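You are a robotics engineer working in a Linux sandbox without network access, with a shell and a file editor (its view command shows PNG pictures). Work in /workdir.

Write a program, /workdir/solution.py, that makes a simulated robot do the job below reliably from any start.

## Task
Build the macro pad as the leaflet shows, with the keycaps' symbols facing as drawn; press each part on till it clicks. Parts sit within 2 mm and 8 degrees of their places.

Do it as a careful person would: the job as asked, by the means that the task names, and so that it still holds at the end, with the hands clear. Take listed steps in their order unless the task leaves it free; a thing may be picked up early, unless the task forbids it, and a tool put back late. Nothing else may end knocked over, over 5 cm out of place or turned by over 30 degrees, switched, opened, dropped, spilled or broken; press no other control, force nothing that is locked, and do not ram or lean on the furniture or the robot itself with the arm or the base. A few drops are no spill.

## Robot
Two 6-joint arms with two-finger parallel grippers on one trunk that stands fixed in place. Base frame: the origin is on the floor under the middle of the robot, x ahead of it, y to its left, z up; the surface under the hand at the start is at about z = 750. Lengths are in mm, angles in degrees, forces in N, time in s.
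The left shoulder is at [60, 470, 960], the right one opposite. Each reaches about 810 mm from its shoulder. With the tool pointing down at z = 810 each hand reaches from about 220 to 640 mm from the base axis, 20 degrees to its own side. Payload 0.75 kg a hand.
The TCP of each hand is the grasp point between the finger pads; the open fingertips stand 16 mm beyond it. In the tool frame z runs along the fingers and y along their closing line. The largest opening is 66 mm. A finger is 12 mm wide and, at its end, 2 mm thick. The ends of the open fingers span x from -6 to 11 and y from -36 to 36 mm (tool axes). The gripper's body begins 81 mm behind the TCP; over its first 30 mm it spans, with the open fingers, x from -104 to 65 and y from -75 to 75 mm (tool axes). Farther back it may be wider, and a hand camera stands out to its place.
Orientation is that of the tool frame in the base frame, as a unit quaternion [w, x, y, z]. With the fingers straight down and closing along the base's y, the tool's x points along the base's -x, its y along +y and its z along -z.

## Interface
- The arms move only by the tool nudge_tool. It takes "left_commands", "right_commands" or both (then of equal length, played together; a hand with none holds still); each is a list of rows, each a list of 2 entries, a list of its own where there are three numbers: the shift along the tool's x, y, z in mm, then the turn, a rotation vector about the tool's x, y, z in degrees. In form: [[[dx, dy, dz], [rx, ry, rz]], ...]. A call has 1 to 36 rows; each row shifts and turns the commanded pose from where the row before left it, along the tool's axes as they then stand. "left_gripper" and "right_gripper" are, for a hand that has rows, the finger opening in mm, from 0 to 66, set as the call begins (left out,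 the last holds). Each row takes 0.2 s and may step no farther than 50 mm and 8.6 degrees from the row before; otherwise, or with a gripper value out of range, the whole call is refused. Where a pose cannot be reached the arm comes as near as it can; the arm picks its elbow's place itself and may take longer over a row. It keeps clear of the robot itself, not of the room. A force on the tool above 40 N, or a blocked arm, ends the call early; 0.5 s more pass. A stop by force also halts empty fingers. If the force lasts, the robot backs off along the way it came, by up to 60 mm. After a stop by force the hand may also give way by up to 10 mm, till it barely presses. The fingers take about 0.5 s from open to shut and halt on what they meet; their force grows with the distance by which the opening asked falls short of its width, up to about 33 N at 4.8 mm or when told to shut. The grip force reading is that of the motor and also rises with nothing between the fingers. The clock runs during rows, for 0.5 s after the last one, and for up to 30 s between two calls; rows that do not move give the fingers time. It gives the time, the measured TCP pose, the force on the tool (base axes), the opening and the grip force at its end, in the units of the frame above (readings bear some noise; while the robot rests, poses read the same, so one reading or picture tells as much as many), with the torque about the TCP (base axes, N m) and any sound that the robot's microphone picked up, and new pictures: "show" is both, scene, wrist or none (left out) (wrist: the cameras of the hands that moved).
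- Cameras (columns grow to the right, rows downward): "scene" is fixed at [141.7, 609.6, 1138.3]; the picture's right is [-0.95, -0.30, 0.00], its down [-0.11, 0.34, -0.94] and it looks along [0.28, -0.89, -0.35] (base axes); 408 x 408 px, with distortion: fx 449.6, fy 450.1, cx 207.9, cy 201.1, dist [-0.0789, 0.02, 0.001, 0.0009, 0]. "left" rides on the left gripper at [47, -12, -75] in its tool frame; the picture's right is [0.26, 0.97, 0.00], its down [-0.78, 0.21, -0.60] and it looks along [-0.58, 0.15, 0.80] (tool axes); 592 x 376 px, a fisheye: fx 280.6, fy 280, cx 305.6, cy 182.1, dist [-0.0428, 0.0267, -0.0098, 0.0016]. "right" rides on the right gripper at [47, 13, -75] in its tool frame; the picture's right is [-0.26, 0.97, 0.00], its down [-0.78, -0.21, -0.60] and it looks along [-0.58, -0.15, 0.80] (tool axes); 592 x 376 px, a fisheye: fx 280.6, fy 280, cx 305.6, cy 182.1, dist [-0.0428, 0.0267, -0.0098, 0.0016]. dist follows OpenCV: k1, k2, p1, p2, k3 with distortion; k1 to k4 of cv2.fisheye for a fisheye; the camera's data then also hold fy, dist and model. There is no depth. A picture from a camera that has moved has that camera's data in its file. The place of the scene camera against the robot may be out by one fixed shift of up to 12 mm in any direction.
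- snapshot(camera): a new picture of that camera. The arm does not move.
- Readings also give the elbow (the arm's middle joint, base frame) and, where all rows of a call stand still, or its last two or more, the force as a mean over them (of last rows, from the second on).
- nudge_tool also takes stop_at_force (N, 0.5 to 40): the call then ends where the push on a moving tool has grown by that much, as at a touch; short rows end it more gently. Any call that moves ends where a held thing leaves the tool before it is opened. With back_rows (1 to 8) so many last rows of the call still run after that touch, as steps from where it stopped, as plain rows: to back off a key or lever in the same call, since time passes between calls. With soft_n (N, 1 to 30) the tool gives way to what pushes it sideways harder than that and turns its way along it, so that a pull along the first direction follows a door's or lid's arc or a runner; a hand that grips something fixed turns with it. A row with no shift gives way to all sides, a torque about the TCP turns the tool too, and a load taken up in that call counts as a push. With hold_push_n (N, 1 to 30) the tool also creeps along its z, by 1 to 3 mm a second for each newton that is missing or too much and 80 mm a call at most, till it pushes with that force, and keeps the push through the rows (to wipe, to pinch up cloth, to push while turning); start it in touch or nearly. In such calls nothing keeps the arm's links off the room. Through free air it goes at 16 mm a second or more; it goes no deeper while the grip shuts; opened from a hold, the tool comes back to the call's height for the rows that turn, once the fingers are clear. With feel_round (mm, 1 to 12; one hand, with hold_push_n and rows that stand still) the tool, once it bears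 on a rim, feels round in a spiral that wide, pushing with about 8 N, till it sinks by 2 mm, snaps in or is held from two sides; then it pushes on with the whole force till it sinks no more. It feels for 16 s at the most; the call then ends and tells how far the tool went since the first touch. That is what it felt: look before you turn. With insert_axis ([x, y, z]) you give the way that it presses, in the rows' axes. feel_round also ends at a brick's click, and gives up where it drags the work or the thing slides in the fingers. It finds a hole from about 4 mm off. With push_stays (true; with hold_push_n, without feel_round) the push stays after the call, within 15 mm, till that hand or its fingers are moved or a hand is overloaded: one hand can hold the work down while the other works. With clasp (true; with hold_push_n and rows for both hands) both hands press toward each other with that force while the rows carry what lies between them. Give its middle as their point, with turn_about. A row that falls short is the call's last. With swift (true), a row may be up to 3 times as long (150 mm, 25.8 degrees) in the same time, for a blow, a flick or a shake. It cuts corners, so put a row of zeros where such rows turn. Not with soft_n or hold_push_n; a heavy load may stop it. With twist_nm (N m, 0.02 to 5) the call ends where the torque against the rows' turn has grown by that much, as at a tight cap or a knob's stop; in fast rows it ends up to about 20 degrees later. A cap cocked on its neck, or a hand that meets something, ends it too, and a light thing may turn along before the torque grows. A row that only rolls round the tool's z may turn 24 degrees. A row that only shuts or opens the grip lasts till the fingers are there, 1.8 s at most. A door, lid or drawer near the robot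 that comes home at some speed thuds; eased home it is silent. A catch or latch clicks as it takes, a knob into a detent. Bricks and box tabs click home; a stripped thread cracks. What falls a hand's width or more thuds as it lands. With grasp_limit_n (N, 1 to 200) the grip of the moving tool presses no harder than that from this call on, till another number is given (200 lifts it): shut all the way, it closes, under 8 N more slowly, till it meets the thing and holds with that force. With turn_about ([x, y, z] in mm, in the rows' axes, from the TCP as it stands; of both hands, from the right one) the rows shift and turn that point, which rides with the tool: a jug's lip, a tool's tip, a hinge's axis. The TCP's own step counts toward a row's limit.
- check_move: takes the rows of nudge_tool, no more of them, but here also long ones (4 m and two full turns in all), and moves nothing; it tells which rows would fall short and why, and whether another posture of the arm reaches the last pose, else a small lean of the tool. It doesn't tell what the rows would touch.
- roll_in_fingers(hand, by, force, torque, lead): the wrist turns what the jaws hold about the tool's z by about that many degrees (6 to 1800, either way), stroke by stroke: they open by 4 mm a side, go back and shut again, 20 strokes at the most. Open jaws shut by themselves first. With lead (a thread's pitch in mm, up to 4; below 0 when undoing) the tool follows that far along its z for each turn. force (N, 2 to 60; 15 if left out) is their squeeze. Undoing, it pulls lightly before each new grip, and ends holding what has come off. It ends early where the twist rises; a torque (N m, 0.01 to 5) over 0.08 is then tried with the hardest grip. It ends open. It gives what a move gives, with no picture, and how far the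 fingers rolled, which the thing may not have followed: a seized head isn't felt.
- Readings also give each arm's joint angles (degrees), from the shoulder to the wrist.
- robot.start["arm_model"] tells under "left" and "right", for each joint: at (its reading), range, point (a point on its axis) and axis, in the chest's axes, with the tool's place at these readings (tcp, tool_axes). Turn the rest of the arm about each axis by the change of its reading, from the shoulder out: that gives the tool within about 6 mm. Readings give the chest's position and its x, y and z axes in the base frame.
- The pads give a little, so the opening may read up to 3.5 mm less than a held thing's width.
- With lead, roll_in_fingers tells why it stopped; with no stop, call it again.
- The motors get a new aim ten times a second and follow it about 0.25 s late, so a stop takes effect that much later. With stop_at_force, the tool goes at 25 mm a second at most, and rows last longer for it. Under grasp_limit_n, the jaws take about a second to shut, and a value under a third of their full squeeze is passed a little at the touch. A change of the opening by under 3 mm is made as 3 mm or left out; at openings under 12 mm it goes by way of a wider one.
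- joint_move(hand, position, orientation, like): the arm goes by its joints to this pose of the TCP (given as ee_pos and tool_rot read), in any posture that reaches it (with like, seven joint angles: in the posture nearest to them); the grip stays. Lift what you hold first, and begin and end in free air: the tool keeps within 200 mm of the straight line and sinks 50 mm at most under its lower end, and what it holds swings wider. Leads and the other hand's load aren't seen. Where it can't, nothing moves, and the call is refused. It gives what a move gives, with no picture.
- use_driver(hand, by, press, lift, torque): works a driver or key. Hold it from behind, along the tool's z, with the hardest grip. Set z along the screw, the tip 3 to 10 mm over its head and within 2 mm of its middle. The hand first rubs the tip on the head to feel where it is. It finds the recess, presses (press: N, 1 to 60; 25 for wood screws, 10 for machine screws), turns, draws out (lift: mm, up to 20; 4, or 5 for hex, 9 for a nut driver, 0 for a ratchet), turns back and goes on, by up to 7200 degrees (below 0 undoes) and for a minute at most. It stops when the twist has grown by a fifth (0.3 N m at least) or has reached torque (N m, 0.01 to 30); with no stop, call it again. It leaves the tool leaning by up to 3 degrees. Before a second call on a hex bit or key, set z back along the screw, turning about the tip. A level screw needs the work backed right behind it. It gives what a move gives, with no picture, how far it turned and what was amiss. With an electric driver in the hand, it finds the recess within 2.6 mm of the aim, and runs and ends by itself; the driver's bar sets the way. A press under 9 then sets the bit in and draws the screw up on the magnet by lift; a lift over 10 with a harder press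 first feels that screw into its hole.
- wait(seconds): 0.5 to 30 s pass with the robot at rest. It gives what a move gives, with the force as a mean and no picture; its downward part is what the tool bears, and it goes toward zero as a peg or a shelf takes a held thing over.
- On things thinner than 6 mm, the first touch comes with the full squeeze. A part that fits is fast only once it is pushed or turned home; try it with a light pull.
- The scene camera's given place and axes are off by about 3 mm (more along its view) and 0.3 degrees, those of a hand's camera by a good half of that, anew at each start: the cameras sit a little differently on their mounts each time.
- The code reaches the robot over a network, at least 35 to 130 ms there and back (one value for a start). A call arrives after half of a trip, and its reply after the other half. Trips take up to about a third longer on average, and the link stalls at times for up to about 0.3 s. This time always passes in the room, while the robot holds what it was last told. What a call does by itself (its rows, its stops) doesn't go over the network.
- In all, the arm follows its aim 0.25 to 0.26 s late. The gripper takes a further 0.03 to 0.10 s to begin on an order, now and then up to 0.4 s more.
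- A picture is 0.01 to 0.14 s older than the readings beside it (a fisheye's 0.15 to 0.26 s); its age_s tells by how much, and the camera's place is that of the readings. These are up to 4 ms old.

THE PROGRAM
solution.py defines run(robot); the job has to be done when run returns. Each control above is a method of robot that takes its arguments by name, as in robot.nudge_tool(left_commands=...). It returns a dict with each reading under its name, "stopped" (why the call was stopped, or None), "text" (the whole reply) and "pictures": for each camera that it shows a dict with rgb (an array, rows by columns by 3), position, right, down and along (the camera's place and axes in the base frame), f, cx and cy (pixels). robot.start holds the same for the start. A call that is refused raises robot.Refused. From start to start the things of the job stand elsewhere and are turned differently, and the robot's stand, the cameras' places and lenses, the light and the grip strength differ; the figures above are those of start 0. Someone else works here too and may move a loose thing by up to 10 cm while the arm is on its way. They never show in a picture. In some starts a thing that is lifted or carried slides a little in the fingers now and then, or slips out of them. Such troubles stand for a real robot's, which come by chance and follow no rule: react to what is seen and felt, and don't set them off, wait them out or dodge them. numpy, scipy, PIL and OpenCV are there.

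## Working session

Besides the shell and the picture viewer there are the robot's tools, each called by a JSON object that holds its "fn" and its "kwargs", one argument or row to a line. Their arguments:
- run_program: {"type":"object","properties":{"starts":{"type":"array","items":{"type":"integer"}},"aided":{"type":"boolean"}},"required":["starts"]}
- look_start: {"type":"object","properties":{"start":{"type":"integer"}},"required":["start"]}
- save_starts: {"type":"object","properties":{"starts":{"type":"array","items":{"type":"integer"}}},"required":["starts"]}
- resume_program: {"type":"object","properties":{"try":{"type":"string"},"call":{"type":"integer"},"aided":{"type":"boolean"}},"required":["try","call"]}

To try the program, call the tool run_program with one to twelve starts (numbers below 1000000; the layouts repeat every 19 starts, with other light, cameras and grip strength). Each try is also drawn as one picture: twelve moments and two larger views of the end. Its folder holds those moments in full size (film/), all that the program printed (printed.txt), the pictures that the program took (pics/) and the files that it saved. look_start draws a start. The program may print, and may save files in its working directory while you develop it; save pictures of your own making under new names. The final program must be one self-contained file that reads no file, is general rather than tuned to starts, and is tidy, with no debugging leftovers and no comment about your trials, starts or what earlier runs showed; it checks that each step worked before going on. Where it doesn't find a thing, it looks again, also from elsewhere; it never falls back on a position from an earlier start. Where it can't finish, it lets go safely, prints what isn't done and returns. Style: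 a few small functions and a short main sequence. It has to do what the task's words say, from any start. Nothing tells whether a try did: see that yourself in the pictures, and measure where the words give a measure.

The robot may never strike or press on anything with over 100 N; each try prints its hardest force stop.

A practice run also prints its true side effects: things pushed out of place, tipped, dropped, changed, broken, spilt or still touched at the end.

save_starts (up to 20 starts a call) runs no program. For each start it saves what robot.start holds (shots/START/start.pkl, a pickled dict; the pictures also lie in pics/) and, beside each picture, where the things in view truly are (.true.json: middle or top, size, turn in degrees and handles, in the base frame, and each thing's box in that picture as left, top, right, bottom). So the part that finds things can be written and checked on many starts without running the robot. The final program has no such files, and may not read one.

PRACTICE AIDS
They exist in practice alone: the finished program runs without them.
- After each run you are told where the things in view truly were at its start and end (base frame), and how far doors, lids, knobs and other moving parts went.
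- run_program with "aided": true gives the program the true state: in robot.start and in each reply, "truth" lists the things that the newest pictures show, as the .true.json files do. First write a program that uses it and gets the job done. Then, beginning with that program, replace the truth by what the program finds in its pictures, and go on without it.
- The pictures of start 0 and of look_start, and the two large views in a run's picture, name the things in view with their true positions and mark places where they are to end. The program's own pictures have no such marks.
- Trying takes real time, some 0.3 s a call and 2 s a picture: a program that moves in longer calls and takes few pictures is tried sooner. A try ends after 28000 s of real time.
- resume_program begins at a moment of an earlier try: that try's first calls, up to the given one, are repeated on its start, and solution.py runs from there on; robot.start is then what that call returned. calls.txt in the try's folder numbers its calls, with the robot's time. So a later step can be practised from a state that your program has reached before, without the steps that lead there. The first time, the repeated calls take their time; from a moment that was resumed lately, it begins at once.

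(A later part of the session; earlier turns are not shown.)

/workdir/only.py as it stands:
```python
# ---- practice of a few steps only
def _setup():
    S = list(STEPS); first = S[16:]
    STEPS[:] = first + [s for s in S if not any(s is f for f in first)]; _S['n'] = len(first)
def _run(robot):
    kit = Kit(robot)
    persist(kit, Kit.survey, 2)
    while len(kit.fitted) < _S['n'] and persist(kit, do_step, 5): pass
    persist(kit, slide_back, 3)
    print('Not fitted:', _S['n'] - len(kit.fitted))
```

```bash
cd /workdir; for d in runs/045* runs/046*; do s=${d##*start}; echo -n "$s L$((s%19)) "; grep -m1 SURVEY $d/dev.txt | cut -c1-70 | tr '\n' ' '; grep -c "^SLIDE" $d/dev.txt; done
```

```text
107 L12 SURVEY [('pad', 442, 11, 0), ('board', 422, 11, 0), ('red key', 435, - 0
108 L13 SURVEY [('pad', 545, -92, 1), ('board', 524, -91, 1), ('red key', 539, 2
109 L14 SURVEY [('pad', 392, -91, 0), ('board', 372, -90, 0), ('red key', 385, 0
110 L15 SURVEY [('pad', 494, 11, 0), ('board', 473, 12, 0), ('red key', 486, - 2
111 L16 SURVEY [('pad', 392, 59, 0), ('board', 371, 59, 0), ('green k', 446, - 1
112 L17 SURVEY [('pad', 442, -41, 0), ('board', 421, -41, 0), ('red key', 433, 0
113 L18 SURVEY [('pad', 343, -41, -1), ('board', 323, -41, -1), ('red key', 33 0
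114 L0 SURVEY [('pad', 393, -91, 0), ('board', 372, -91, 0), ('red key', 385, 0
115 L1 SURVEY [('pad', 544, -38, -1), ('board', 523, -37, -1), ('red key', 53 2
116 L2 SURVEY [('pad', 493, -90, 0), ('board', 473, -89, 0), ('red key', 484, 2
117 L3 SURVEY [('pad', 444, -142, 0), ('board', 424, -142, 0), ('red key', 43 2
118 L4 SURVEY [('pad', 494, -88, -1), ('board', 474, -87, -1), ('green k', 54 2
119 L5 SURVEY [('pad', 443, -91, 0), ('board', 423, -91, 0), ('red key', 434, 1
120 L6 SURVEY [('pad', 395, -137, -1), ('board', 375, -137, -1), ('yellow ',  0
121 L7 SURVEY [('pad', 395, 10, -1), ('board', 374, 11, -1), ('yellow ', 325, 0
122 L8 SURVEY [('pad', 395, -37, -1), ('board', 375, -37, -1), ('red key', 38 0
123 L9 SURVEY [('pad', 447, -37, -2), ('board', 427, -36, -2), ('red key', 43 0
124 L10 SURVEY [('pad', 546, -39, 0), ('board', 525, -39, 0), ('switch', 525,  2
125 L11 SURVEY [('pad', 397, -89, 1), ('board', 376, -89, 1), ('blue ke', 330, 0
126 L12 SURVEY [('pad', 442, 10, 0), ('board', 422, 11, 0), ('switch', 422, 19 0
127 L13 SURVEY [('pad', 545, -92, 1), ('board', 524, -91, 1), ('switch', 524,  5
128 L14 SURVEY [('pad', 392, -91, 0), ('board', 371, -90, 0), ('red key', 385, 0
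129 L15 SURVEY [('pad', 493, 11, 0), ('board', 473, 11, 0), ('red key', 487, - 2
130 L16 SURVEY [('pad', 392, 60, 0), ('board', 372, 60, 0), ('yellow ', 325, - 1
```

```bash
cd /workdir; cat main.py dev.py only.py > solution.py; python -c "import solution"; awk 'length>120' main.py
```

```text
(no output)
```

{"fn": "run_program", "kwargs": {
  "starts": [134,135,136,137,143,146,148,165]
}}

```text
start 134: the program ran to its end; ended at 337 s after 226 calls; force stops 0; side effects: none; picture: runs/047_start134/film.png
truly, at the start (base frame, mm): key switch middle [585.0, 176.0, 768.0], turned -90.0 degrees; key switch middle [585.0, 141.0, 768.0], turned -90.0 degrees; key switch middle [585.0, 106.0, 768.0], turned -90.0 degrees; key switch middle [585.0, 71.0, 768.0], turned -90.0 degrees; key switch middle [525.0, 176.0, 768.0], turned -90.0 degrees; key switch middle [525.0, 141.0, 768.0], turned -90.0 degrees; key switch middle [525.0, 106.0, 768.0], turned -90.0 degrees; key switch middle [525.0, 71.0, 768.0], turned -90.0 degrees; red keycap middle [537.0, -251.0, 764.0], turned -90.0 degrees; orange keycap middle [597.0, -153.0, 764.0], turned -90.0 degrees; yellow keycap middle [477.0, -202.0, 764.0], turned -90.0 degrees; green keycap middle [597.0, -251.0, 764.0], turned -90.0 degrees; teal keycap middle [597.0, -202.0, 764.0], turned -90.0 degrees; blue keycap middle [477.0, -153.0, 764.0], turned -90.0 degrees; purple keycap middle [537.0, -202.0, 764.0], turned -90.0 degrees; white keycap middle [537.0, -153.0, 764.0], turned -90.0 degrees
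truly, at the end (base frame, mm): key switch middle [576.0, 175.0, 768.0], turned -90.0 degrees; key switch middle [576.0, 71.0, 768.0], turned -90.0 degrees; red keycap middle [530.0, -251.0, 764.0], turned -90.0 degrees; orange keycap middle [589.0, -153.0, 764.0], turned -90.0 degrees; yellow keycap middle [469.0, -202.0, 764.0], turned -90.0 degrees; green keycap middle [590.0, -251.0, 764.0], turned -90.0 degrees; teal keycap middle [590.0, -202.0, 764.0], turned -90.0 degrees; blue keycap middle [469.0, -153.0, 764.0], turned -90.0 degrees; purple keycap middle [530.0, -202.0, 764.0], turned -90.0 degrees; white keycap middle [529.0, -153.0, 764.0], turned -90.0 degrees; large knob middle [504.0, -84.0, 786.0], turned -90.0 degrees; small display middle [577.0, -16.0, 779.0], turned -93.0 degrees; grey project board middle [516.0, -40.0, 761.0], turned -90.0 degrees; macro pad case middle [534.0, -38.0, 774.0], turned -91.0 degrees; microfibre cloth middle [532.0, 448.0, 753.0], its own corners [[429.0, 555.0, 753.0], [423.0, 351.0, 753.0], [629.0, 344.0, 753.0], [635.0, 549.0, 754.0]], 100% lying open; grey felt coaster middle [730.0, 380.0, 752.0], turned -90.0 degrees
Not fitted: 0 (step 3)

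start 135: the program ran to its end; ended at 299 s after 186 calls; force stops 0; side effects: none; picture: runs/047_start135/film.png
truly, at the start (base frame, mm): key switch middle [535.0, 125.0, 768.0], turned -90.0 degrees; key switch middle [535.0, 90.0, 768.0], turned -90.0 degrees; key switch middle [535.0, 55.0, 768.0], turned -90.0 degrees; key switch middle [535.0, 20.0, 768.0], turned -90.0 degrees; key switch middle [475.0, 125.0, 768.0], turned -90.0 degrees; key switch middle [475.0, 90.0, 768.0], turned -90.0 degrees; key switch middle [475.0, 55.0, 768.0], turned -90.0 degrees; key switch middle [475.0, 20.0, 768.0], turned -90.0 degrees; red keycap middle [487.0, -301.0, 764.0], turned -90.0 degrees; orange keycap middle [547.0, -203.0, 764.0], turned -90.0 degrees; yellow keycap middle [427.0, -252.0, 764.0], turned -90.0 degrees; green keycap middle [547.0, -301.0, 764.0], turned -90.0 degrees; teal keycap middle [547.0, -252.0, 764.0], turned -90.0 degrees; blue keycap middle [427.0, -203.0, 764.0], turned -90.0 degrees; purple keycap middle [487.0, -252.0, 764.0], turned -90.0 degrees; white keycap middle [487.0, -203.0, 764.0], turned -90.0 degrees
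truly, at the end (base frame, mm): key switch middle [531.0, 125.0, 768.0], turned -90.0 degrees; key switch middle [472.0, 125.0, 768.0], turned -90.0 degrees; key switch middle [472.0, 20.0, 768.0], turned -90.0 degrees; red keycap middle [485.0, -301.0, 764.0], turned -90.0 degrees; orange keycap middle [545.0, -203.0, 764.0], turned -89.0 degrees; yellow keycap middle [424.0, -252.0, 764.0], turned -90.0 degrees; green keycap middle [545.0, -300.0, 764.0], turned -89.0 degrees; teal keycap middle [545.0, -252.0, 764.0], turned -89.0 degrees; blue keycap middle [424.0, -203.0, 764.0], turned -90.0 degrees; large knob middle [460.0, -139.0, 786.0], turned -90.0 degrees; small display middle [531.0, -70.0, 779.0], turned -89.0 degrees; macro pad case middle [489.0, -93.0, 774.0], turned -91.0 degrees; grey project board middle [472.0, -90.0, 761.0], turned -90.0 degrees; microfibre cloth middle [482.0, 398.0, 753.0], its own corners [[379.0, 505.0, 753.0], [373.0, 301.0, 753.0], [579.0, 294.0, 753.0], [585.0, 499.0, 754.0]], 100% lying open; grey felt coaster middle [680.0, 330.0, 752.0], turned -90.0 degrees; leaflet middle [710.0, -61.0, 883.0], turned -92.0 degrees
Not fitted: 0 (step 3)

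start 136: the program ran to its end; ended at 504 s after 321 calls; force stops 0; side effects: none; picture: runs/047_start136/film.png
truly, at the start (base frame, mm): key switch middle [485.0, 75.0, 768.0], turned -90.0 degrees; key switch middle [485.0, 40.0, 768.0], turned -90.0 degrees; key switch middle [485.0, 5.0, 768.0], turned -90.0 degrees; key switch middle [485.0, -30.0, 768.0], turned -90.0 degrees; key switch middle [425.0, 75.0, 768.0], turned -90.0 degrees; key switch middle [425.0, 40.0, 768.0], turned -90.0 degrees; key switch middle [425.0, 5.0, 768.0], turned -90.0 degrees; key switch middle [425.0, -30.0, 768.0], turned -90.0 degrees; red keycap middle [437.0, -351.0, 764.0], turned -90.0 degrees; orange keycap middle [497.0, -253.0, 764.0], turned -90.0 degrees; yellow keycap middle [377.0, -302.0, 764.0], turned -90.0 degrees; green keycap middle [497.0, -351.0, 764.0], turned -90.0 degrees; teal keycap middle [497.0, -302.0, 764.0], turned -90.0 degrees; blue keycap middle [377.0, -253.0, 764.0], turned -90.0 degrees; purple keycap middle [437.0, -302.0, 764.0], turned -90.0 degrees; white keycap middle [437.0, -253.0, 764.0], turned -90.0 degrees
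truly, at the end (base frame, mm): key switch middle [461.0, 82.0, 768.0], turned -89.0 degrees; key switch middle [461.0, 47.0, 768.0], turned -89.0 degrees; key switch middle [462.0, 12.0, 768.0], turned -89.0 degrees; key switch middle [462.0, -23.0, 768.0], turned -89.0 degrees; key switch middle [401.0, 81.0, 768.0], turned -89.0 degrees; key switch middle [401.0, 46.0, 768.0], turned -89.0 degrees; key switch middle [402.0, 11.0, 768.0], turned -89.0 degrees; key switch middle [402.0, -24.0, 768.0], turned -89.0 degrees; red keycap middle [420.0, -345.0, 764.0], turned -89.0 degrees; orange keycap middle [478.0, -246.0, 764.0], turned -89.0 degrees; yellow keycap middle [359.0, -297.0, 764.0], turned -89.0 degrees; green keycap middle [480.0, -344.0, 764.0], turned -89.0 degrees; teal keycap middle [479.0, -295.0, 764.0], turned -89.0 degrees; blue keycap middle [358.0, -248.0, 764.0], turned -89.0 degrees; purple keycap middle [419.0, -296.0, 764.0], turned -89.0 degrees; white keycap middle [418.0, -247.0, 764.0], turned -89.0 degrees
Trouble: the board was not found (step 0)
Trouble: a move was stopped (stopped in row 6 (left hand): the held thing left the tool; the commanded pose is now the measured one) (step 3)
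Not fitted: 0 (step 3)

start 137: the program ran to its end; ended at 326 s after 212 calls; force stops 0; side effects: none; picture: runs/047_start137/film.png
truly, at the start (base frame, mm): key switch middle [535.0, 125.0, 768.0], turned -90.0 degrees; key switch middle [535.0, 90.0, 768.0], turned -90.0 degrees; key switch middle [535.0, 55.0, 768.0], turned -90.0 degrees; key switch middle [535.0, 20.0, 768.0], turned -90.0 degrees; key switch middle [475.0, 125.0, 768.0], turned -90.0 degrees; key switch middle [475.0, 90.0, 768.0], turned -90.0 degrees; key switch middle [475.0, 55.0, 768.0], turned -90.0 degrees; key switch middle [475.0, 20.0, 768.0], turned -90.0 degrees; red keycap middle [487.0, -301.0, 764.0], turned -90.0 degrees; orange keycap middle [547.0, -203.0, 764.0], turned -90.0 degrees; yellow keycap middle [427.0, -252.0, 764.0], turned -90.0 degrees; green keycap middle [547.0, -301.0, 764.0], turned -90.0 degrees; teal keycap middle [547.0, -252.0, 764.0], turned -90.0 degrees; blue keycap middle [427.0, -203.0, 764.0], turned -90.0 degrees; purple keycap middle [487.0, -252.0, 764.0], turned -90.0 degrees; white keycap middle [487.0, -203.0, 764.0], turned -90.0 degrees
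truly, at the end (base frame, mm): key switch middle [529.0, 126.0, 768.0], turned -90.0 degrees; key switch middle [529.0, 91.0, 768.0], turned -90.0 degrees; key switch middle [469.0, 125.0, 768.0], turned -90.0 degrees; key switch middle [469.0, 90.0, 768.0], turned -90.0 degrees; key switch middle [470.0, 56.0, 768.0], turned -90.0 degrees; key switch middle [470.0, 21.0, 768.0], turned -90.0 degrees; red keycap middle [485.0, -301.0, 764.0], turned -90.0 degrees; orange keycap middle [545.0, -203.0, 764.0], turned -89.0 degrees; yellow keycap middle [424.0, -252.0, 764.0], turned -89.0 degrees; green keycap middle [546.0, -301.0, 764.0], turned -89.0 degrees; teal keycap middle [546.0, -252.0, 764.0], turned -89.0 degrees; blue keycap middle [424.0, -203.0, 764.0], turned -89.0 degrees; purple keycap middle [485.0, -252.0, 764.0], turned -90.0 degrees; white keycap middle [484.0, -203.0, 764.0], turned -90.0 degrees; large knob middle [458.0, -137.0, 786.0], turned -93.0 degrees; small knob middle [509.0, -138.0, 786.0], turned -91.0 degrees
Not fitted: 0 (step 3)

start 143: the program ran to its end; ended at 392 s after 266 calls; force stops 0; side effects: none; picture: runs/047_start143/film.png
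truly, at the start (base frame, mm): key switch middle [585.0, 175.0, 768.0], turned -90.0 degrees; key switch middle [585.0, 140.0, 768.0], turned -90.0 degrees; key switch middle [585.0, 105.0, 768.0], turned -90.0 degrees; key switch middle [585.0, 70.0, 768.0], turned -90.0 degrees; key switch middle [525.0, 175.0, 768.0], turned -90.0 degrees; key switch middle [525.0, 140.0, 768.0], turned -90.0 degrees; key switch middle [525.0, 105.0, 768.0], turned -90.0 degrees; key switch middle [525.0, 70.0, 768.0], turned -90.0 degrees; red keycap middle [537.0, -251.0, 764.0], turned -90.0 degrees; orange keycap middle [597.0, -153.0, 764.0], turned -90.0 degrees; yellow keycap middle [477.0, -202.0, 764.0], turned -90.0 degrees; green keycap middle [597.0, -251.0, 764.0], turned -90.0 degrees; teal keycap middle [597.0, -202.0, 764.0], turned -90.0 degrees; blue keycap middle [477.0, -153.0, 764.0], turned -90.0 degrees; purple keycap middle [537.0, -202.0, 764.0], turned -90.0 degrees; white keycap middle [537.0, -153.0, 764.0], turned -90.0 degrees
truly, at the end (base frame, mm): key switch middle [585.0, 173.0, 768.0], turned -90.0 degrees; key switch middle [585.0, 138.0, 768.0], turned -90.0 degrees; key switch middle [585.0, 103.0, 768.0], turned -90.0 degrees; key switch middle [585.0, 68.0, 768.0], turned -90.0 degrees; key switch middle [525.0, 173.0, 768.0], turned -90.0 degrees; key switch middle [525.0, 138.0, 768.0], turned -90.0 degrees; key switch middle [526.0, 103.0, 768.0], turned -90.0 degrees; key switch middle [525.0, 68.0, 768.0], turned -90.0 degrees; red keycap middle [539.0, -253.0, 764.0], turned -90.0 degrees; yellow keycap middle [478.0, -204.0, 764.0], turned -90.0 degrees; green keycap middle [600.0, -253.0, 764.0], turned -90.0 degrees;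 teal keycap middle [599.0, -204.0, 764.0], turned -90.0 degrees; blue keycap middle [478.0, -155.0, 764.0], turned -90.0 degrees; purple keycap middle [539.0, -204.0, 764.0], turned -90.0 degrees; white keycap middle [538.0, -155.0, 764.0], turned -90.0 degrees; large knob middle [510.0, -81.0, 786.0], turned -94.0 degrees
Not fitted: 0 (step 3)

start 146: the program ran to its end; ended at 391 s after 260 calls; force stops 0; side effects: none; picture: runs/047_start146/film.png
truly, at the start (base frame, mm): key switch middle [585.0, 125.0, 768.0], turned -90.0 degrees; key switch middle [585.0, 90.0, 768.0], turned -90.0 degrees; key switch middle [585.0, 55.0, 768.0], turned -90.0 degrees; key switch middle [585.0, 20.0, 768.0], turned -90.0 degrees; key switch middle [525.0, 125.0, 768.0], turned -90.0 degrees; key switch middle [525.0, 90.0, 768.0], turned -90.0 degrees; key switch middle [525.0, 55.0, 768.0], turned -90.0 degrees; key switch middle [525.0, 20.0, 768.0], turned -90.0 degrees; red keycap middle [537.0, -301.0, 764.0], turned -90.0 degrees; orange keycap middle [597.0, -203.0, 764.0], turned -90.0 degrees; yellow keycap middle [477.0, -252.0, 764.0], turned -90.0 degrees; green keycap middle [597.0, -301.0, 764.0], turned -90.0 degrees; teal keycap middle [597.0, -252.0, 764.0], turned -90.0 degrees; blue keycap middle [477.0, -203.0, 764.0], turned -90.0 degrees; purple keycap middle [537.0, -252.0, 764.0], turned -90.0 degrees; white keycap middle [537.0, -203.0, 764.0], turned -90.0 degrees
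truly, at the end (base frame, mm): key switch middle [578.0, 125.0, 768.0], turned -89.0 degrees; red keycap middle [538.0, -303.0, 764.0], turned -89.0 degrees; orange keycap middle [596.0, -204.0, 764.0], turned -89.0 degrees; yellow keycap middle [476.0, -254.0, 764.0], turned -89.0 degrees; green keycap middle [599.0, -302.0, 764.0], turned -89.0 degrees; teal keycap middle [597.0, -253.0, 764.0], turned -89.0 degrees; blue keycap middle [475.0, -205.0, 764.0], turned -89.0 degrees; purple keycap middle [537.0, -254.0, 764.0], turned -89.0 degrees; white keycap middle [535.0, -205.0, 764.0], turned -89.0 degrees; large knob middle [505.0, -138.0, 786.0], turned -96.0 degrees; small knob middle [556.0, -141.0, 786.0], turned -61.0 degrees; small display middle [579.0, -71.0, 779.0], turned -93.0 degrees; macro pad case middle [536.0, -93.0, 774.0], turned -93.0 degrees; grey project board middle [521.0, -91.0, 761.0], turned -89.0 degrees; microfibre cloth middle [532.0, 398.0, 753.0], its own corners [[429.0, 505.0, 753.0], [423.0, 301.0, 753.0], [629.0, 294.0, 753.0], [635.0, 499.0, 754.0]], 100% lying open; grey felt coaster middle [730.0, 330.0, 752.0], turned -90.0 degrees
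Not fitted: 0 (step 3)

start 148: the program ran to its end; ended at 370 s after 273 calls; force stops 0; side effects: none; picture: runs/047_start148/film.png
truly, at the start (base frame, mm): key switch middle [535.0, 225.0, 768.0], turned -90.0 degrees; key switch middle [535.0, 190.0, 768.0], turned -90.0 degrees; key switch middle [535.0, 155.0, 768.0], turned -90.0 degrees; key switch middle [535.0, 120.0, 768.0], turned -90.0 degrees; key switch middle [475.0, 225.0, 768.0], turned -90.0 degrees; key switch middle [475.0, 190.0, 768.0], turned -90.0 degrees; key switch middle [475.0, 155.0, 768.0], turned -90.0 degrees; key switch middle [475.0, 120.0, 768.0], turned -90.0 degrees; red keycap middle [487.0, -201.0, 764.0], turned -90.0 degrees; orange keycap middle [547.0, -103.0, 764.0], turned -90.0 degrees; yellow keycap middle [427.0, -152.0, 764.0], turned -90.0 degrees; green keycap middle [547.0, -201.0, 764.0], turned -90.0 degrees; teal keycap middle [547.0, -152.0, 764.0], turned -90.0 degrees; blue keycap middle [427.0, -103.0, 764.0], turned -90.0 degrees; purple keycap middle [487.0, -152.0, 764.0], turned -90.0 degrees; white keycap middle [487.0, -103.0, 764.0], turned -90.0 degrees
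truly, at the end (base frame, mm): key switch middle [533.0, 227.0, 768.0], turned -90.0 degrees; key switch middle [532.0, 192.0, 768.0], turned -90.0 degrees; key switch middle [532.0, 157.0, 768.0], turned -90.0 degrees; key switch middle [532.0, 122.0, 768.0], turned -90.0 degrees; key switch middle [472.0, 228.0, 768.0], turned -90.0 degrees; key switch middle [472.0, 193.0, 768.0], turned -90.0 degrees; red keycap middle [481.0, -199.0, 764.0], turned -90.0 degrees; yellow keycap middle [421.0, -149.0, 764.0], turned -90.0 degrees; green keycap middle [541.0, -199.0, 764.0], turned -90.0 degrees; blue keycap middle [422.0, -100.0, 764.0], turned -90.0 degrees; purple keycap middle [481.0, -150.0, 764.0], turned -90.0 degrees; white keycap middle [482.0, -101.0, 764.0], turned -90.0 degrees; large knob middle [458.0, -31.0, 786.0], turned -94.0 degrees; small knob middle [509.0, -32.0, 786.0], turned -94.0 degrees; small display middle [530.0, 38.0, 779.0], turned -92.0 degrees; grey project board middle [470.0, 12.0, 761.0], turned -90.0 degrees
Not fitted: 0 (step 3)

start 165: the program ran to its end; ended at 358 s after 240 calls; force stops 0; side effects: none; picture: runs/047_start165/film.png
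truly, at the start (base frame, mm): key switch middle [585.0, 126.0, 768.0], turned -90.0 degrees; key switch middle [585.0, 91.0, 768.0], turned -90.0 degrees; key switch middle [585.0, 56.0, 768.0], turned -90.0 degrees; key switch middle [585.0, 21.0, 768.0], turned -90.0 degrees; key switch middle [525.0, 126.0, 768.0], turned -90.0 degrees; key switch middle [525.0, 91.0, 768.0], turned -90.0 degrees; key switch middle [525.0, 56.0, 768.0], turned -90.0 degrees; key switch middle [525.0, 21.0, 768.0], turned -90.0 degrees; red keycap middle [537.0, -301.0, 764.0], turned -90.0 degrees; orange keycap middle [597.0, -203.0, 764.0], turned -90.0 degrees; yellow keycap middle [477.0, -252.0, 764.0], turned -90.0 degrees; green keycap middle [597.0, -301.0, 764.0], turned -90.0 degrees; teal keycap middle [597.0, -252.0, 764.0], turned -90.0 degrees; blue keycap middle [477.0, -203.0, 764.0], turned -90.0 degrees; purple keycap middle [537.0, -252.0, 764.0], turned -90.0 degrees; white keycap middle [537.0, -203.0, 764.0], turned -90.0 degrees
truly, at the end (base frame, mm): key switch middle [574.0, 130.0, 768.0], turned -89.0 degrees; key switch middle [576.0, 25.0, 768.0], turned -89.0 degrees; key switch middle [515.0, 129.0, 768.0], turned -89.0 degrees; key switch middle [516.0, 24.0, 768.0], turned -89.0 degrees; red keycap middle [533.0, -297.0, 764.0], turned -89.0 degrees; yellow keycap middle [472.0, -249.0, 764.0], turned -89.0 degrees; green keycap middle [594.0, -297.0, 764.0], turned -89.0 degrees; blue keycap middle [471.0, -200.0, 764.0], turned -89.0 degrees; purple keycap middle [532.0, -248.0, 764.0], turned -89.0 degrees; white keycap middle [531.0, -199.0, 764.0], turned -89.0 degrees; large knob middle [501.0, -132.0, 786.0], turned -91.0 degrees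; small knob middle [552.0, -133.0, 786.0], turned -92.0 degrees; small display middle [574.0, -64.0, 779.0], turned -92.0 degrees; macro pad case middle [532.0, -86.0, 774.0], turned -92.0 degrees; grey project board middle [517.0, -86.0, 761.0], turned -89.0 degrees; microfibre cloth middle [532.0, 398.0, 753.0], its own corners [[429.0, 505.0, 753.0], [423.0, 301.0, 753.0], [629.0, 294.0, 753.0], [635.0, 499.0, 754.0]], 100% lying open
Not fitted: 0 (step 3)
```

```bash
cd /workdir; grep -v "settle\|TEXT" runs/047_start136/dev.txt | cut -c1-220 | head -120
```

```text
  mount right 0.97
  sight#1 c5 right [] board True seen 11 missing before 19 [-2.6  0.8  0.7  0.   0.1  0.1]
  sight#2 c7 right [0.87] board True seen 5 missing before 12 [-6.3  3.7  0.4  0.4 -0.2  0.2]
  sight#3 c9 right [0.93] board True seen 10 missing before 11 [ 0.8  1.4 -0.8  0.2  0.1  4.2]
  mount left 0.95
  sight#7 c19 right [0.94] board True seen 10 missing before 10 [ 0.4  1.4 -0.   0.4 -0.1  3.7]
  sight#8 c21 right [0.86] board True seen 6 missing before 10 [-0.8  1.4  0.3  0.3 -0.4  3.3]
  sight#9 c23 right [0.9] board True seen 4 missing before 10 [-0.7 -2.1  0.3 -0.1 -0.   3.6]
  sight#10 c25 right [0.9] board True seen 8 missing before 9 [ 0.7 -1.1 -1.3 -0.1  0.1  3.3]
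  sight#11 c27 right [0.86] board True seen 7 missing before 9 [-0.1  0.2 -0.1  0.1 -0.   3.5]
Trouble: the board was not found
RECOVER 1 c38
  sight#18 c43 right [] board True seen 5 missing before 19 [-0.6  4.5 -0.2 -0.1 -0.1  3.4]
  sight#19 c45 right [0.93] board True seen 4 missing before 14 [-0.5  1.2  0.3  0.4 -0.3  3.4]
  sight#20 c47 right [0.9] board True seen 8 missing before 13 [ 0.9  0.7 -0.   0.3 -0.2  3.9]
  sight#21 c50 left [] board True seen 12 missing before 11 [ 1.3  9.9 -6.6  2.5 -0.5 -4.2]
  sight#22 c52 left [0.72] board True seen 5 missing before 2 [-3.4  0.5 -2.5  3.7 -0.1 -5.2]
  sight#23 c54 left [0.69] board True seen 6 missing before 0 [-2.3 -0.7 -2.4  4.2 -0.1 -5.3]
  sight#24 c57 right [0.93] board True seen 9 missing before 0 [ 0.  -1.3  2.4  0.3 -0.3  3.4]
  sight#25 c59 right [0.95] board True seen 5 missing before 0 [-0.8 -0.3  2.2  0.3 -0.5  3.1]
  sight#26 c61 right [0.94] board True seen 4 missing before 0 [ 0.2 -2.8  1.9 -0.1 -0.2  3.2]
  sight#27 c63 right [0.93] board True seen 8 missing before 0 [ 0.8 -2.4  1.2 -0.2  0.1  3.2]
  sight#28 c65 right [0.92] board True seen 6 missing before 0 [-0.1 -1.4  1.7  0.2 -0.2  3.3]
  sight#29 c68 left [0.63] board True seen 10 missing before 0 [-2.9  1.  -1.7  3.1 -0.2 -5.6]
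  sight#30 c70 left [0.67] board True seen 6 missing before 0 [-1.3  0.4 -1.7  3.4  0.3 -6.4]
  sight#31 c72 left [0.83] board True seen 3 missing before 0 [ 3.   6.3 -3.4  3.6 -1.  -4.9]
  sight#32 c74 left [0.75] board True seen 7 missing before 0 [ 1.2  3.3 -4.3  3.9 -0.5 -4.9]
  sight#33 c76 left [0.8] board True seen 9 missing before 0 [ 0.2  3.2 -3.5  3.6 -0.4 -5.3]
SURVEY [('pad', 445, -142, 0), ('board', 424, -142, 0), ('blue ke', 376, -255, 0), ('teal ke', 496, -305, 0), ('orange ', 496, -255, 0), ('purple ', 436, -304, -1), ('yellow ', 376, -304, 1), ('green k', 496, -353, -1), 
  sight#35 c81 right [] board True seen 6 missing before 19 [-0.3  0.8  2.6  0.   0.1  3.2]
  sight#36 c83 right [0.91] board True seen 4 missing before 14 [-1.2  1.2 -0.   0.6 -0.2  3.3]
  sight#37 c85 right [0.9] board True seen 8 missing before 13 [ 0.8  1.  -0.6  0.4 -0.1  4.1]
  sight#38 c88 left [] board True seen 9 missing before 11 [-0.2  7.9 -6.3  2.9 -0.5 -4.4]
  sight#39 c90 left [0.74] board True seen 5 missing before 3 [-2.7  1.4 -2.1  3.7  0.1 -5.4]
  sight#40 c92 left [0.71] board True seen 8 missing before 1 [-1.8 -0.2 -2.2  4.  -0.3 -5.3]
  sight#41 c95 right [0.94] board True seen 9 missing before 0 [ 0.1 -1.1  2.2  0.3 -0.1  3.3]
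  sight#42 c97 right [0.97] board True seen 5 missing before 0 [-0.9  0.1  2.6  0.3 -0.5  3.2]
  sight#43 c99 right [0.94] board True seen 4 missing before 0 [-0.1 -2.8  2.4  0.1 -0.1  3.1]
  sight#44 c101 right [0.93] board True seen 7 missing before 0 [ 0.7 -2.4  0.5 -0.2  0.1  3.2]
SURVEY [('pad', 445, -141, 0), ('board', 424, -141, 0), ('red key', 436, -352, -1), ('blue ke', 376, -254, 0), ('yellow ', 376, -303, -1), ('green k', 496, -352, 0), ('orange ', 496, -254, 0), ('purple ', 436, -303, 0), 
SLIDE [-29.49   8.99   0.  ]
  look#45 c103 t=210 [0.96, 0.97] err [-1.6 -2.5  0.6  0.   1.1  3.2] board [ 424.2 -140.9  759.1] -0.1 tip [ -71.7 -243.6   71.8]
  GRIP right 11.9 13.5 moved [-0.4  0.2 -0.3] tip [ -70.56 -244.17    3.38] 
  look#47 c112 t=225 [0.67, 0.72] err [ 4.7  6.9  2.7  3.9  1.6 -4.7] board [ 423.6 -141.   759.1] -0.1 tip [-30.4 249.   79.2]
  GRIP left 12.1 13.6 moved [-0.6 -0.4 -1. ] tip [-36.73 243.77   2.33] 
  BOTH [([352.7, -382.5, 777.4], [5.6, 0.8, 7.9], 11.9), ([380.2, 96.4, 774.8], [-1.7, 1.5, 3.1], 11.9)]
  BOTH [([352.7, -382.5, 777.4], [-7.8, -3.3, 5.2], 11.9), ([380.2, 96.3, 774.7], [-1.2, 1.8, 4.3], 11.9)]
  BOTH [([335.8, -374.4, 777.7], [13.9, 0.3, 2.4], 11.9), ([362.9, 104.0, 774.9], [15.2, -15.0, -1.3], 12.1)]
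  BOTH [([323.5, -370.7, 777.6], [16.0, 2.7, -0.1], 11.9), ([354.1, 107.0, 775.1], [14.8, -12.0, -0.2], 11.9)]
  BOTH [([321.5, -370.2, 778.7], [-7.6, -2.8, 2.2], 11.9), ([353.0, 107.8, 776.0], [-5.8, 6.7, -1.9], 11.9)]
  BOTH [([322.8, -369.5, 779.2], [-5.1, -1.3, 0.6], 27.7), ([353.3, 107.8, 776.5], [-5.5, 6.4, 1.6], 27.7)]
SLID [-30.11  12.75  -0.  ]
===== 0 display [ 317.6 -108.9  770.4] tilt 0 yaw 0 c130 FIT right tilt 30 stretch 363 roll -85 at [ 318. -115.  784.] open 27 cost 37 crowd 0
  look#49 c132 t=260 [0.78, 0.78] err [-0.5 -2.3  1.  -0.4 -0.5  3.8] display [ 317.3 -108.8  759.1] -0.1 tip [ 3.5  2.1 80. ]
  look#50 c134 t=264 [0.82, 0.76] err [-1.2 -0.7  1.  -0.1 -1.1  3.5] display [ 317.4 -108.7  759.1] 0.0 tip [ 3.3  4.  28.7]
  look#51 c153 t=279 [0.83, 0.74] err [-0.9 -0.1  1.  -0.2 -1.1  3.5] display [ 317.5 -108.8  759.1] 0.1 tip [-0.   1.6  9.8]
  GRIP right 16.1 12.8 moved [ 1.2 -0.7  0.3] tip [ 1.15  0.91 10.1 ] 
  look#52 c157 t=286 [0.85, 0.98] err [-0.1 -0.6  1.1 -0.6 -0.   3.8] pad [ 415.2 -129.4  776.9] -0.3 tip 
     hold 0.93 [-0.4 -1.5 51.7 -1.3  3.7  0.9] tip [ 0.6  0.5 11.2] open 16.1 tool [-0.8  0.1  0.6] 
  look#53 c159 t=288 [0.87, 0.96] err [-0.5 -0.4  1.5 -0.7 -0.2  4. ] pad [ 415.2 -129.4  776.9] -0.2 tip 
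     hold 0.92 [ 2.4 -2.1 26.4 -1.4  1.5  0.4] tip [ 0.6  0.4 11.5] open 16.1 tool [-0.4 -2.1  0.1] 
  look#54 c174 t=301 [0.92, 0.96] err [-0.8 -0.5  1.3 -0.5 -0.3  4. ] pad [ 415.2 -129.4  776.9] -0.1 tip 
     hold 0.93 [-1.3 -0.9  8.6 -1.8  1.7  0.6] tip [ 0.6  0.5 11.5] open 16.1 tool [-0.6 -1.8  0.2] 
  SQUEEZE 15.6 32.9
  PUSH c176 display feel [-0.4  0.1 -0.8  0.4  2.2  1.3] [-4.1, -2.6, 1.6] 15.6 dt 8.2 clicked True
===== 1 small knob [330.7  19.9 767. ] tilt 0 yaw -0 c179 FIT right tilt 32 stretch 449 roll -151 at [328.  14. 778.] open 30 cost 34 crowd 0
  look#55 c181 t=318 [0.65, 1.0] err [ 0.4 -5.3 -0.1 -1.5 -0.5  3. ] small knob [330.9  20.4 759.1] -0.0 tip [-1.7 -5.5 69.9]
  look#56 c183 t=322 [0.63, 0.91] err [ 0.1 -4.  -0.1 -1.5 -0.6  3. ] small knob [331.3  21.2 759.1] 0.2 tip [ 2.2  1.8 23.4]
  look#57 c188 t=326 [0.8, 0.87] err [-0.2 -3.7 -0.1 -1.6 -0.8  3.3] small knob [331.4  20.8 759.1] -0.3 tip [-0.8  1.   4.2]
  look#58 c196 t=332 [0.75, 0.9] err [-0.5 -3.8 -0.  -1.8 -0.7  3.2] small knob [331.1  20.5 759.1] -1.2 tip [0.1 0.4 3.5]
  GRIP right 18.7 12.7 moved [ 0.  -1.2 -0.6] tip [ 0.1  -0.92  2.86] 
  look#59 c201 t=341 [0.88, 0.91] err [-0.5 -1.   0.7 -0.4 -0.2  3.7] pad [ 415.2 -129.4  776.9] -0.2 tip 
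     hold 0.91 [ 0.8  1.7 47.4 -0.4  0.4 -0.7] tip [-0.3 -0.8  3.2] open 18.7 tool [-1.  -0.2  0.6] 
  look#60 c203 t=343 [0.9, 0.92] err [-0.4 -0.2  0.9 -0.3 -0.3  3.6] pad [ 415.2 -129.4  776.9] -0.2 tip 
     hold 0.9 [ 1.2  3.8 34.7  0.4 -0.7 -0.3] tip [-0.3 -0.9  3.5] open 18.7 tool [-0.2 -1.1  0.9] 
  look#61 c208 t=348 [0.93, 0.93] err [-0.4  0.5  1.6 -0.3 -0.4  3.7] pad [ 415.1 -129.3  776.9] -0.2 tip 
     hold 0.88 [-1.2 -0.6 14.9  0.2 -1.5 -0.3] tip [-0.3 -0.9  3.7] open 18.7 tool [-0.  -1.4  1. ] 
  SQUEEZE 18.5 32.6
  PUSH c210 small knob feel [ 0.6 -0.3 -0.8  1.2 -2.2 -2. ] [1.3, -0.2, 2.2] 18.5 dt 6.6 clicked True
===== 2 large knob [331.7  75.3 767. ] tilt 0 yaw -1 c213 FIT right tilt 32 stretch 511 roll -125 at [332.  69. 778.] open 40 cost 40 crowd 0
  look#62 c215 t=364 [0.76, 1.0] err [-0.1 -4.3  0.1 -0.8 -0.5  3.5] large knob [331.5  75.7 759.1] -0.2 tip [-2.6 -1.  74.4]
  look#63 c217 t=367 [0.67, 1.0] err [-0.2 -3.5  0.2 -0.9 -0.6  3.6] large knob [332.   75.9 759.1] -1.2 tip [-0.2  1.7 18.7]
  look#64 c228 t=376 [0.65, 1.0] err [-0.3 -2.8  0.3 -1.5 -0.1  3.5] large knob [331.8  76.4 759.1] -0.6 tip [0.2 1.1 3.8]
  GRIP right 29.5 12.7 moved [-0.3 -0.2 -0.4] tip [-0.08  0.82  3.37] 
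  look#65 c233 t=386 [0.95, 0.95] err [ 0.  -1.3  1.7  0.3 -0.1  3.8] pad [ 415.2 -129.3  776.9] -0.1 tip 
     hold 0.83 [-0.8  1.1 47.1  0.5 -1.3  0.5] tip [-0.2  1.1  3.7] open 29.5 tool [-1.2  0.   0.6] 
  look#66 c235 t=388 [0.97, 0.96] err [-0.3 -1.   2.2  0.2 -0.1  3.8] pad [ 415.2 -129.4  776.9] -0.1 tip 
     hold 0.8 [ 0.6  0.8 32.5  1.5 -2.1  0.6] tip [-0.3  1.   3.8] open 29.5 tool [-0.8 -0.2  0.3] 
  look#67 c250 t=400 [0.96, 0.96] err [-0.3 -0.6  2.1  0.5 -0.2  3.8] pad [ 415.2 -129.4  776.9] -0.1 tip 
     hold 0.81 [-0.6 -0.3 13.3  2.1 -3.   0.8] tip [-0.5  0.8  3.7] open 29.5 tool [-1.   0.2  0. ] 
  SQUEEZE 29.0 32.5
  PUSH c252 large knob feel [ 1.1  0.8  3.5  2.9 -3.6  0.8] [-1.2, -1.7, 2.7] 29.0 dt 2.9 clicked False
  look#68 c253 t=405 [0.94, 0.94] err [-0.6 -0.4  2.4  0.6 -0.4  3.7] pad [ 415.2 -129.4  776.9] -0.1 tip 
  ENGAGED True [0.94, 0.94, 0.89] [-0.4  0.9  1.7 -0.7  0.8 -0.1] tip [0.7 0.9 5.9]
  look#69 c257 t=410 [0.95, 0.94] err [-0.1 -1.1  2.   0.5 -0.1  3.8] pad [ 415.2 -129.4  776.9] -0.1 tip [-30.  -46.   25.8]
  TOP c270 33 [0.  0.8 1.8] [2.7, 0.4, 9.3] clicked False
  TOP c271 28 [0.3 0.7 1.2] [-3.0, -4.9, 18.8] clicked False
  TOP c272 18 [0.6 0.6 0. ] [-3.7, -6.2, 26.6] clicked True
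  RELAX [-0.1  0.   0.3  0.2  0.2 -0.2] [-2.0, -2.1, 9.3] None
SLIDE [ 26.11 -12.75   0.  ]
  look#70 c277 t=432 [0.94, 0.94] err [ 0.7 -3.3  0.7 -0.2  1.3  3.6] board [ 394.4 -129.1  759.1] -0.1 tip [ -73.1 -246.    68.1]
  GRIP right 12.1 13.3 moved [1.7 0.6 0. ] tip [ -70.34 -244.12    3.39] 
  look#72 c286 t=446 [0.92, 0.93] err [ 0.1 12.5 -5.2  0.5 -0.7 -4.4] board [ 394.4 -129.1  759.1] -0.1 tip [-74.5 250.1  66. ]
  GRIP left 11.9 14.2 moved [ 1.1  2.6 -0.8] tip [-68.98 247.16   3.17] 
  BOTH [([322.1, -370.0, 777.7], [-0.2, 0.0, 8.5], 11.9), ([323.9, 106.3, 786.3], [-0.2, 1.6, 4.0], 11.9)]
  BOTH [([321.9, -369.9, 777.9], [9.2, 2.3, 1.9], 11.9), ([323.7, 106.5, 786.5], [-2.7, 2.4, -5.6], 11.9)]
  BOTH [([335.7, -377.4, 779.1], [-1.5, -0.7, -0.2], 27.7), ([343.8, 96.1, 790.6], [4.3, -5.5, -0.4], 27.9)]
Trouble: a move was stopped (stopped in row 6 (left hand): the held thing left the tool; the commanded pose is now the measured one)
RECOVER 1 c302
  sight#75 c307 right [] board True seen 7 missing before 16 [-5.1 -0.5  1.7 -0.3  0.   3.4]
  sight#76 c309 right [0.94] board True seen 4 missing before 11 [-0.8  0.6  0.7  0.1 -0.2  3.5]
  sight#77 c311 right [0.91] board True seen 9 missing before 10 [ 0.7  0.8  0.6  0.1 -0.2  4. ]
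  sight#78 c314 left [] board True seen 6 missing before 8 [ 0.1  8.  -6.5  3.3 -1.1 -4.1]
  sight#79 c316 left [0.84] board True seen 6 missing before 2 [-2.9  3.  -4.3  2.7 -0.  -5.5]
  sight#80 c318 left [0.83] board True seen 7 missing before 1 [-0.5  1.  -4.7  3.3  0.4 -5.4]
SURVEY [('pad', 424, -136, 1), ('board', 403, -138, 1), ('red key', 419, -348, 1), ('purple ', 418, -299, 0), ('blue ke', 357, -251, 1), ('white k', 417, -250, 0), ('green k', 479, -347, 1), ('switch', 402, -27, 1), ('sw
Not fitted: 0
cpu 55
```

```bash
cd /workdir; cat lg.py; for d in runs/047*; do echo $d $(grep -m1 -n "board True" $d/dev.txt | cut -c1-50); done; for d in runs/046* runs/045*; do echo $d $(grep -m1 -n "board True" $d/dev.txt | cut -c1-50); done
```

```text
from dv import *
import sys
def load(run): return pickle.load(open(f'runs/{run}/log.pkl','rb'))
def pic(o): p=dict(o['pic']);p['rgb']=cv2.imdecode(p['rgb'],1) if p['rgb'].ndim<3 else p['rgb'];return p
def view(o,after=True):
    a=o.get('after') if after and o.get('after') else o
    X=nudged(o['read'],a['error']);B=fingers(X,o['opening'])
    W=[Thing(KINDS[n],at) for n,at in a['things']]
    if o['load']: B.append(Thing(KINDS[o['load']],X@o.get('hold2',o['hold']),1.5))
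    return View(pic(o),X@o['mount'],B),W,X
def raw(v,centre,size,sc): return draw(v,[],[],centre,size,sc)
if __name__=='__main__':
    L=load(sys.argv[1]);mode=sys.argv[2];ims=[]
    for i in map(int,sys.argv[3:]):
        v,W,X=view(L[i]);held=v.blockers[4:]
        if mode=='full': ims.append(text(draw(v,W+held,v.blockers[:4],sc=1.2),str(i)))
        elif mode=='raw': ims.append(text(draw(v,[],[],sc=1.2),str(i)))
        elif mode=='tip': ims.append(text(draw(v,W+held,v.blockers[:4],apply(X,[3,0,16]),55,3),str(i)))
        elif mode=='tipraw': ims.append(text(draw(v,[],[],apply(X,[3,0,16]),55,3),str(i)))
    sheet(ims,min(len(ims),2 if mode in('full','raw') else 4))
runs/047_start134 2: sight#1 c5 right [] board True seen 7 missing
runs/047_start135 2: sight#1 c5 right [] board True seen 7 missing
runs/047_start136 2: sight#1 c5 right [] board True seen 11 missing
runs/047_start137 2: sight#1 c5 right [] board True seen 9 missing
runs/047_start143 2: sight#1 c5 right [] board True seen 10 missing
runs/047_start146 2: sight#1 c5 right [] board True seen 6 missing
runs/047_start148 3: sight#2 c9 right [] board True seen 8 missing
runs/047_start165 2: sight#1 c5 right [] board True seen 6 missing
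runs/046_start119 2: sight#1 c5 right [] board True seen 9 missing
runs/046_start120 3: sight#3 c11 right [] board True seen 8 missing
runs/046_start121 2: sight#1 c5 right [] board True seen 10 missing
runs/046_start122 2: sight#1 c5 right [] board True seen 7 missing
runs/046_start123 2: sight#1 c5 right [] board True seen 9 missing
runs/046_start124 2: sight#1 c5 right [] board True seen 8 missing
runs/046_start125 2: sight#1 c5 right [] board True seen 9 missing
runs/046_start126 3: sight#3 c11 right [] board True seen 6 missing
runs/046_start127 2: sight#1 c5 right [] board True seen 5 missing
runs/046_start128 2: sight#1 c5 right [] board True seen 11 missing
runs/046_start129 3: sight#3 c11 right [] board True seen 9 missing
runs/046_start130 3: sight#2 c9 right [] board True seen 9 missing
runs/045_start107 3: sight#3 c11 right [] board True seen 9 missing
runs/045_start108 2: sight#1 c5 right [] board True seen 7 missing
runs/045_start109 2: sight#1 c5 right [] board True seen 7 missing
runs/045_start110 3: sight#3 c11 right [] board True seen 9 missing
runs/045_start111 3: sight#2 c9 right [] board True seen 8 missing
runs/045_start112 2: sight#1 c5 right [] board True seen 8 missing
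runs/045_start113 2: sight#1 c5 right [] board True seen 9 missing
runs/045_start114 2: sight#1 c5 right [] board True seen 8 missing
runs/045_start115 2: sight#1 c5 right [] board True seen 10 missing
runs/045_start116 2: sight#1 c5 right [] board True seen 6 missing
runs/045_start117 2: sight#1 c5 right [] board True seen 11 missing
runs/045_start118 2: sight#1 c5 right [] board True seen 6 missing
```

```bash
cd /workdir; python lg.py 047_start136 full 4 5 21 22 47 73 && cp v/m.png v/a.png; python lg.py 047_start136 raw 4 5 6 12 13 14
```

```text
(no output)
```

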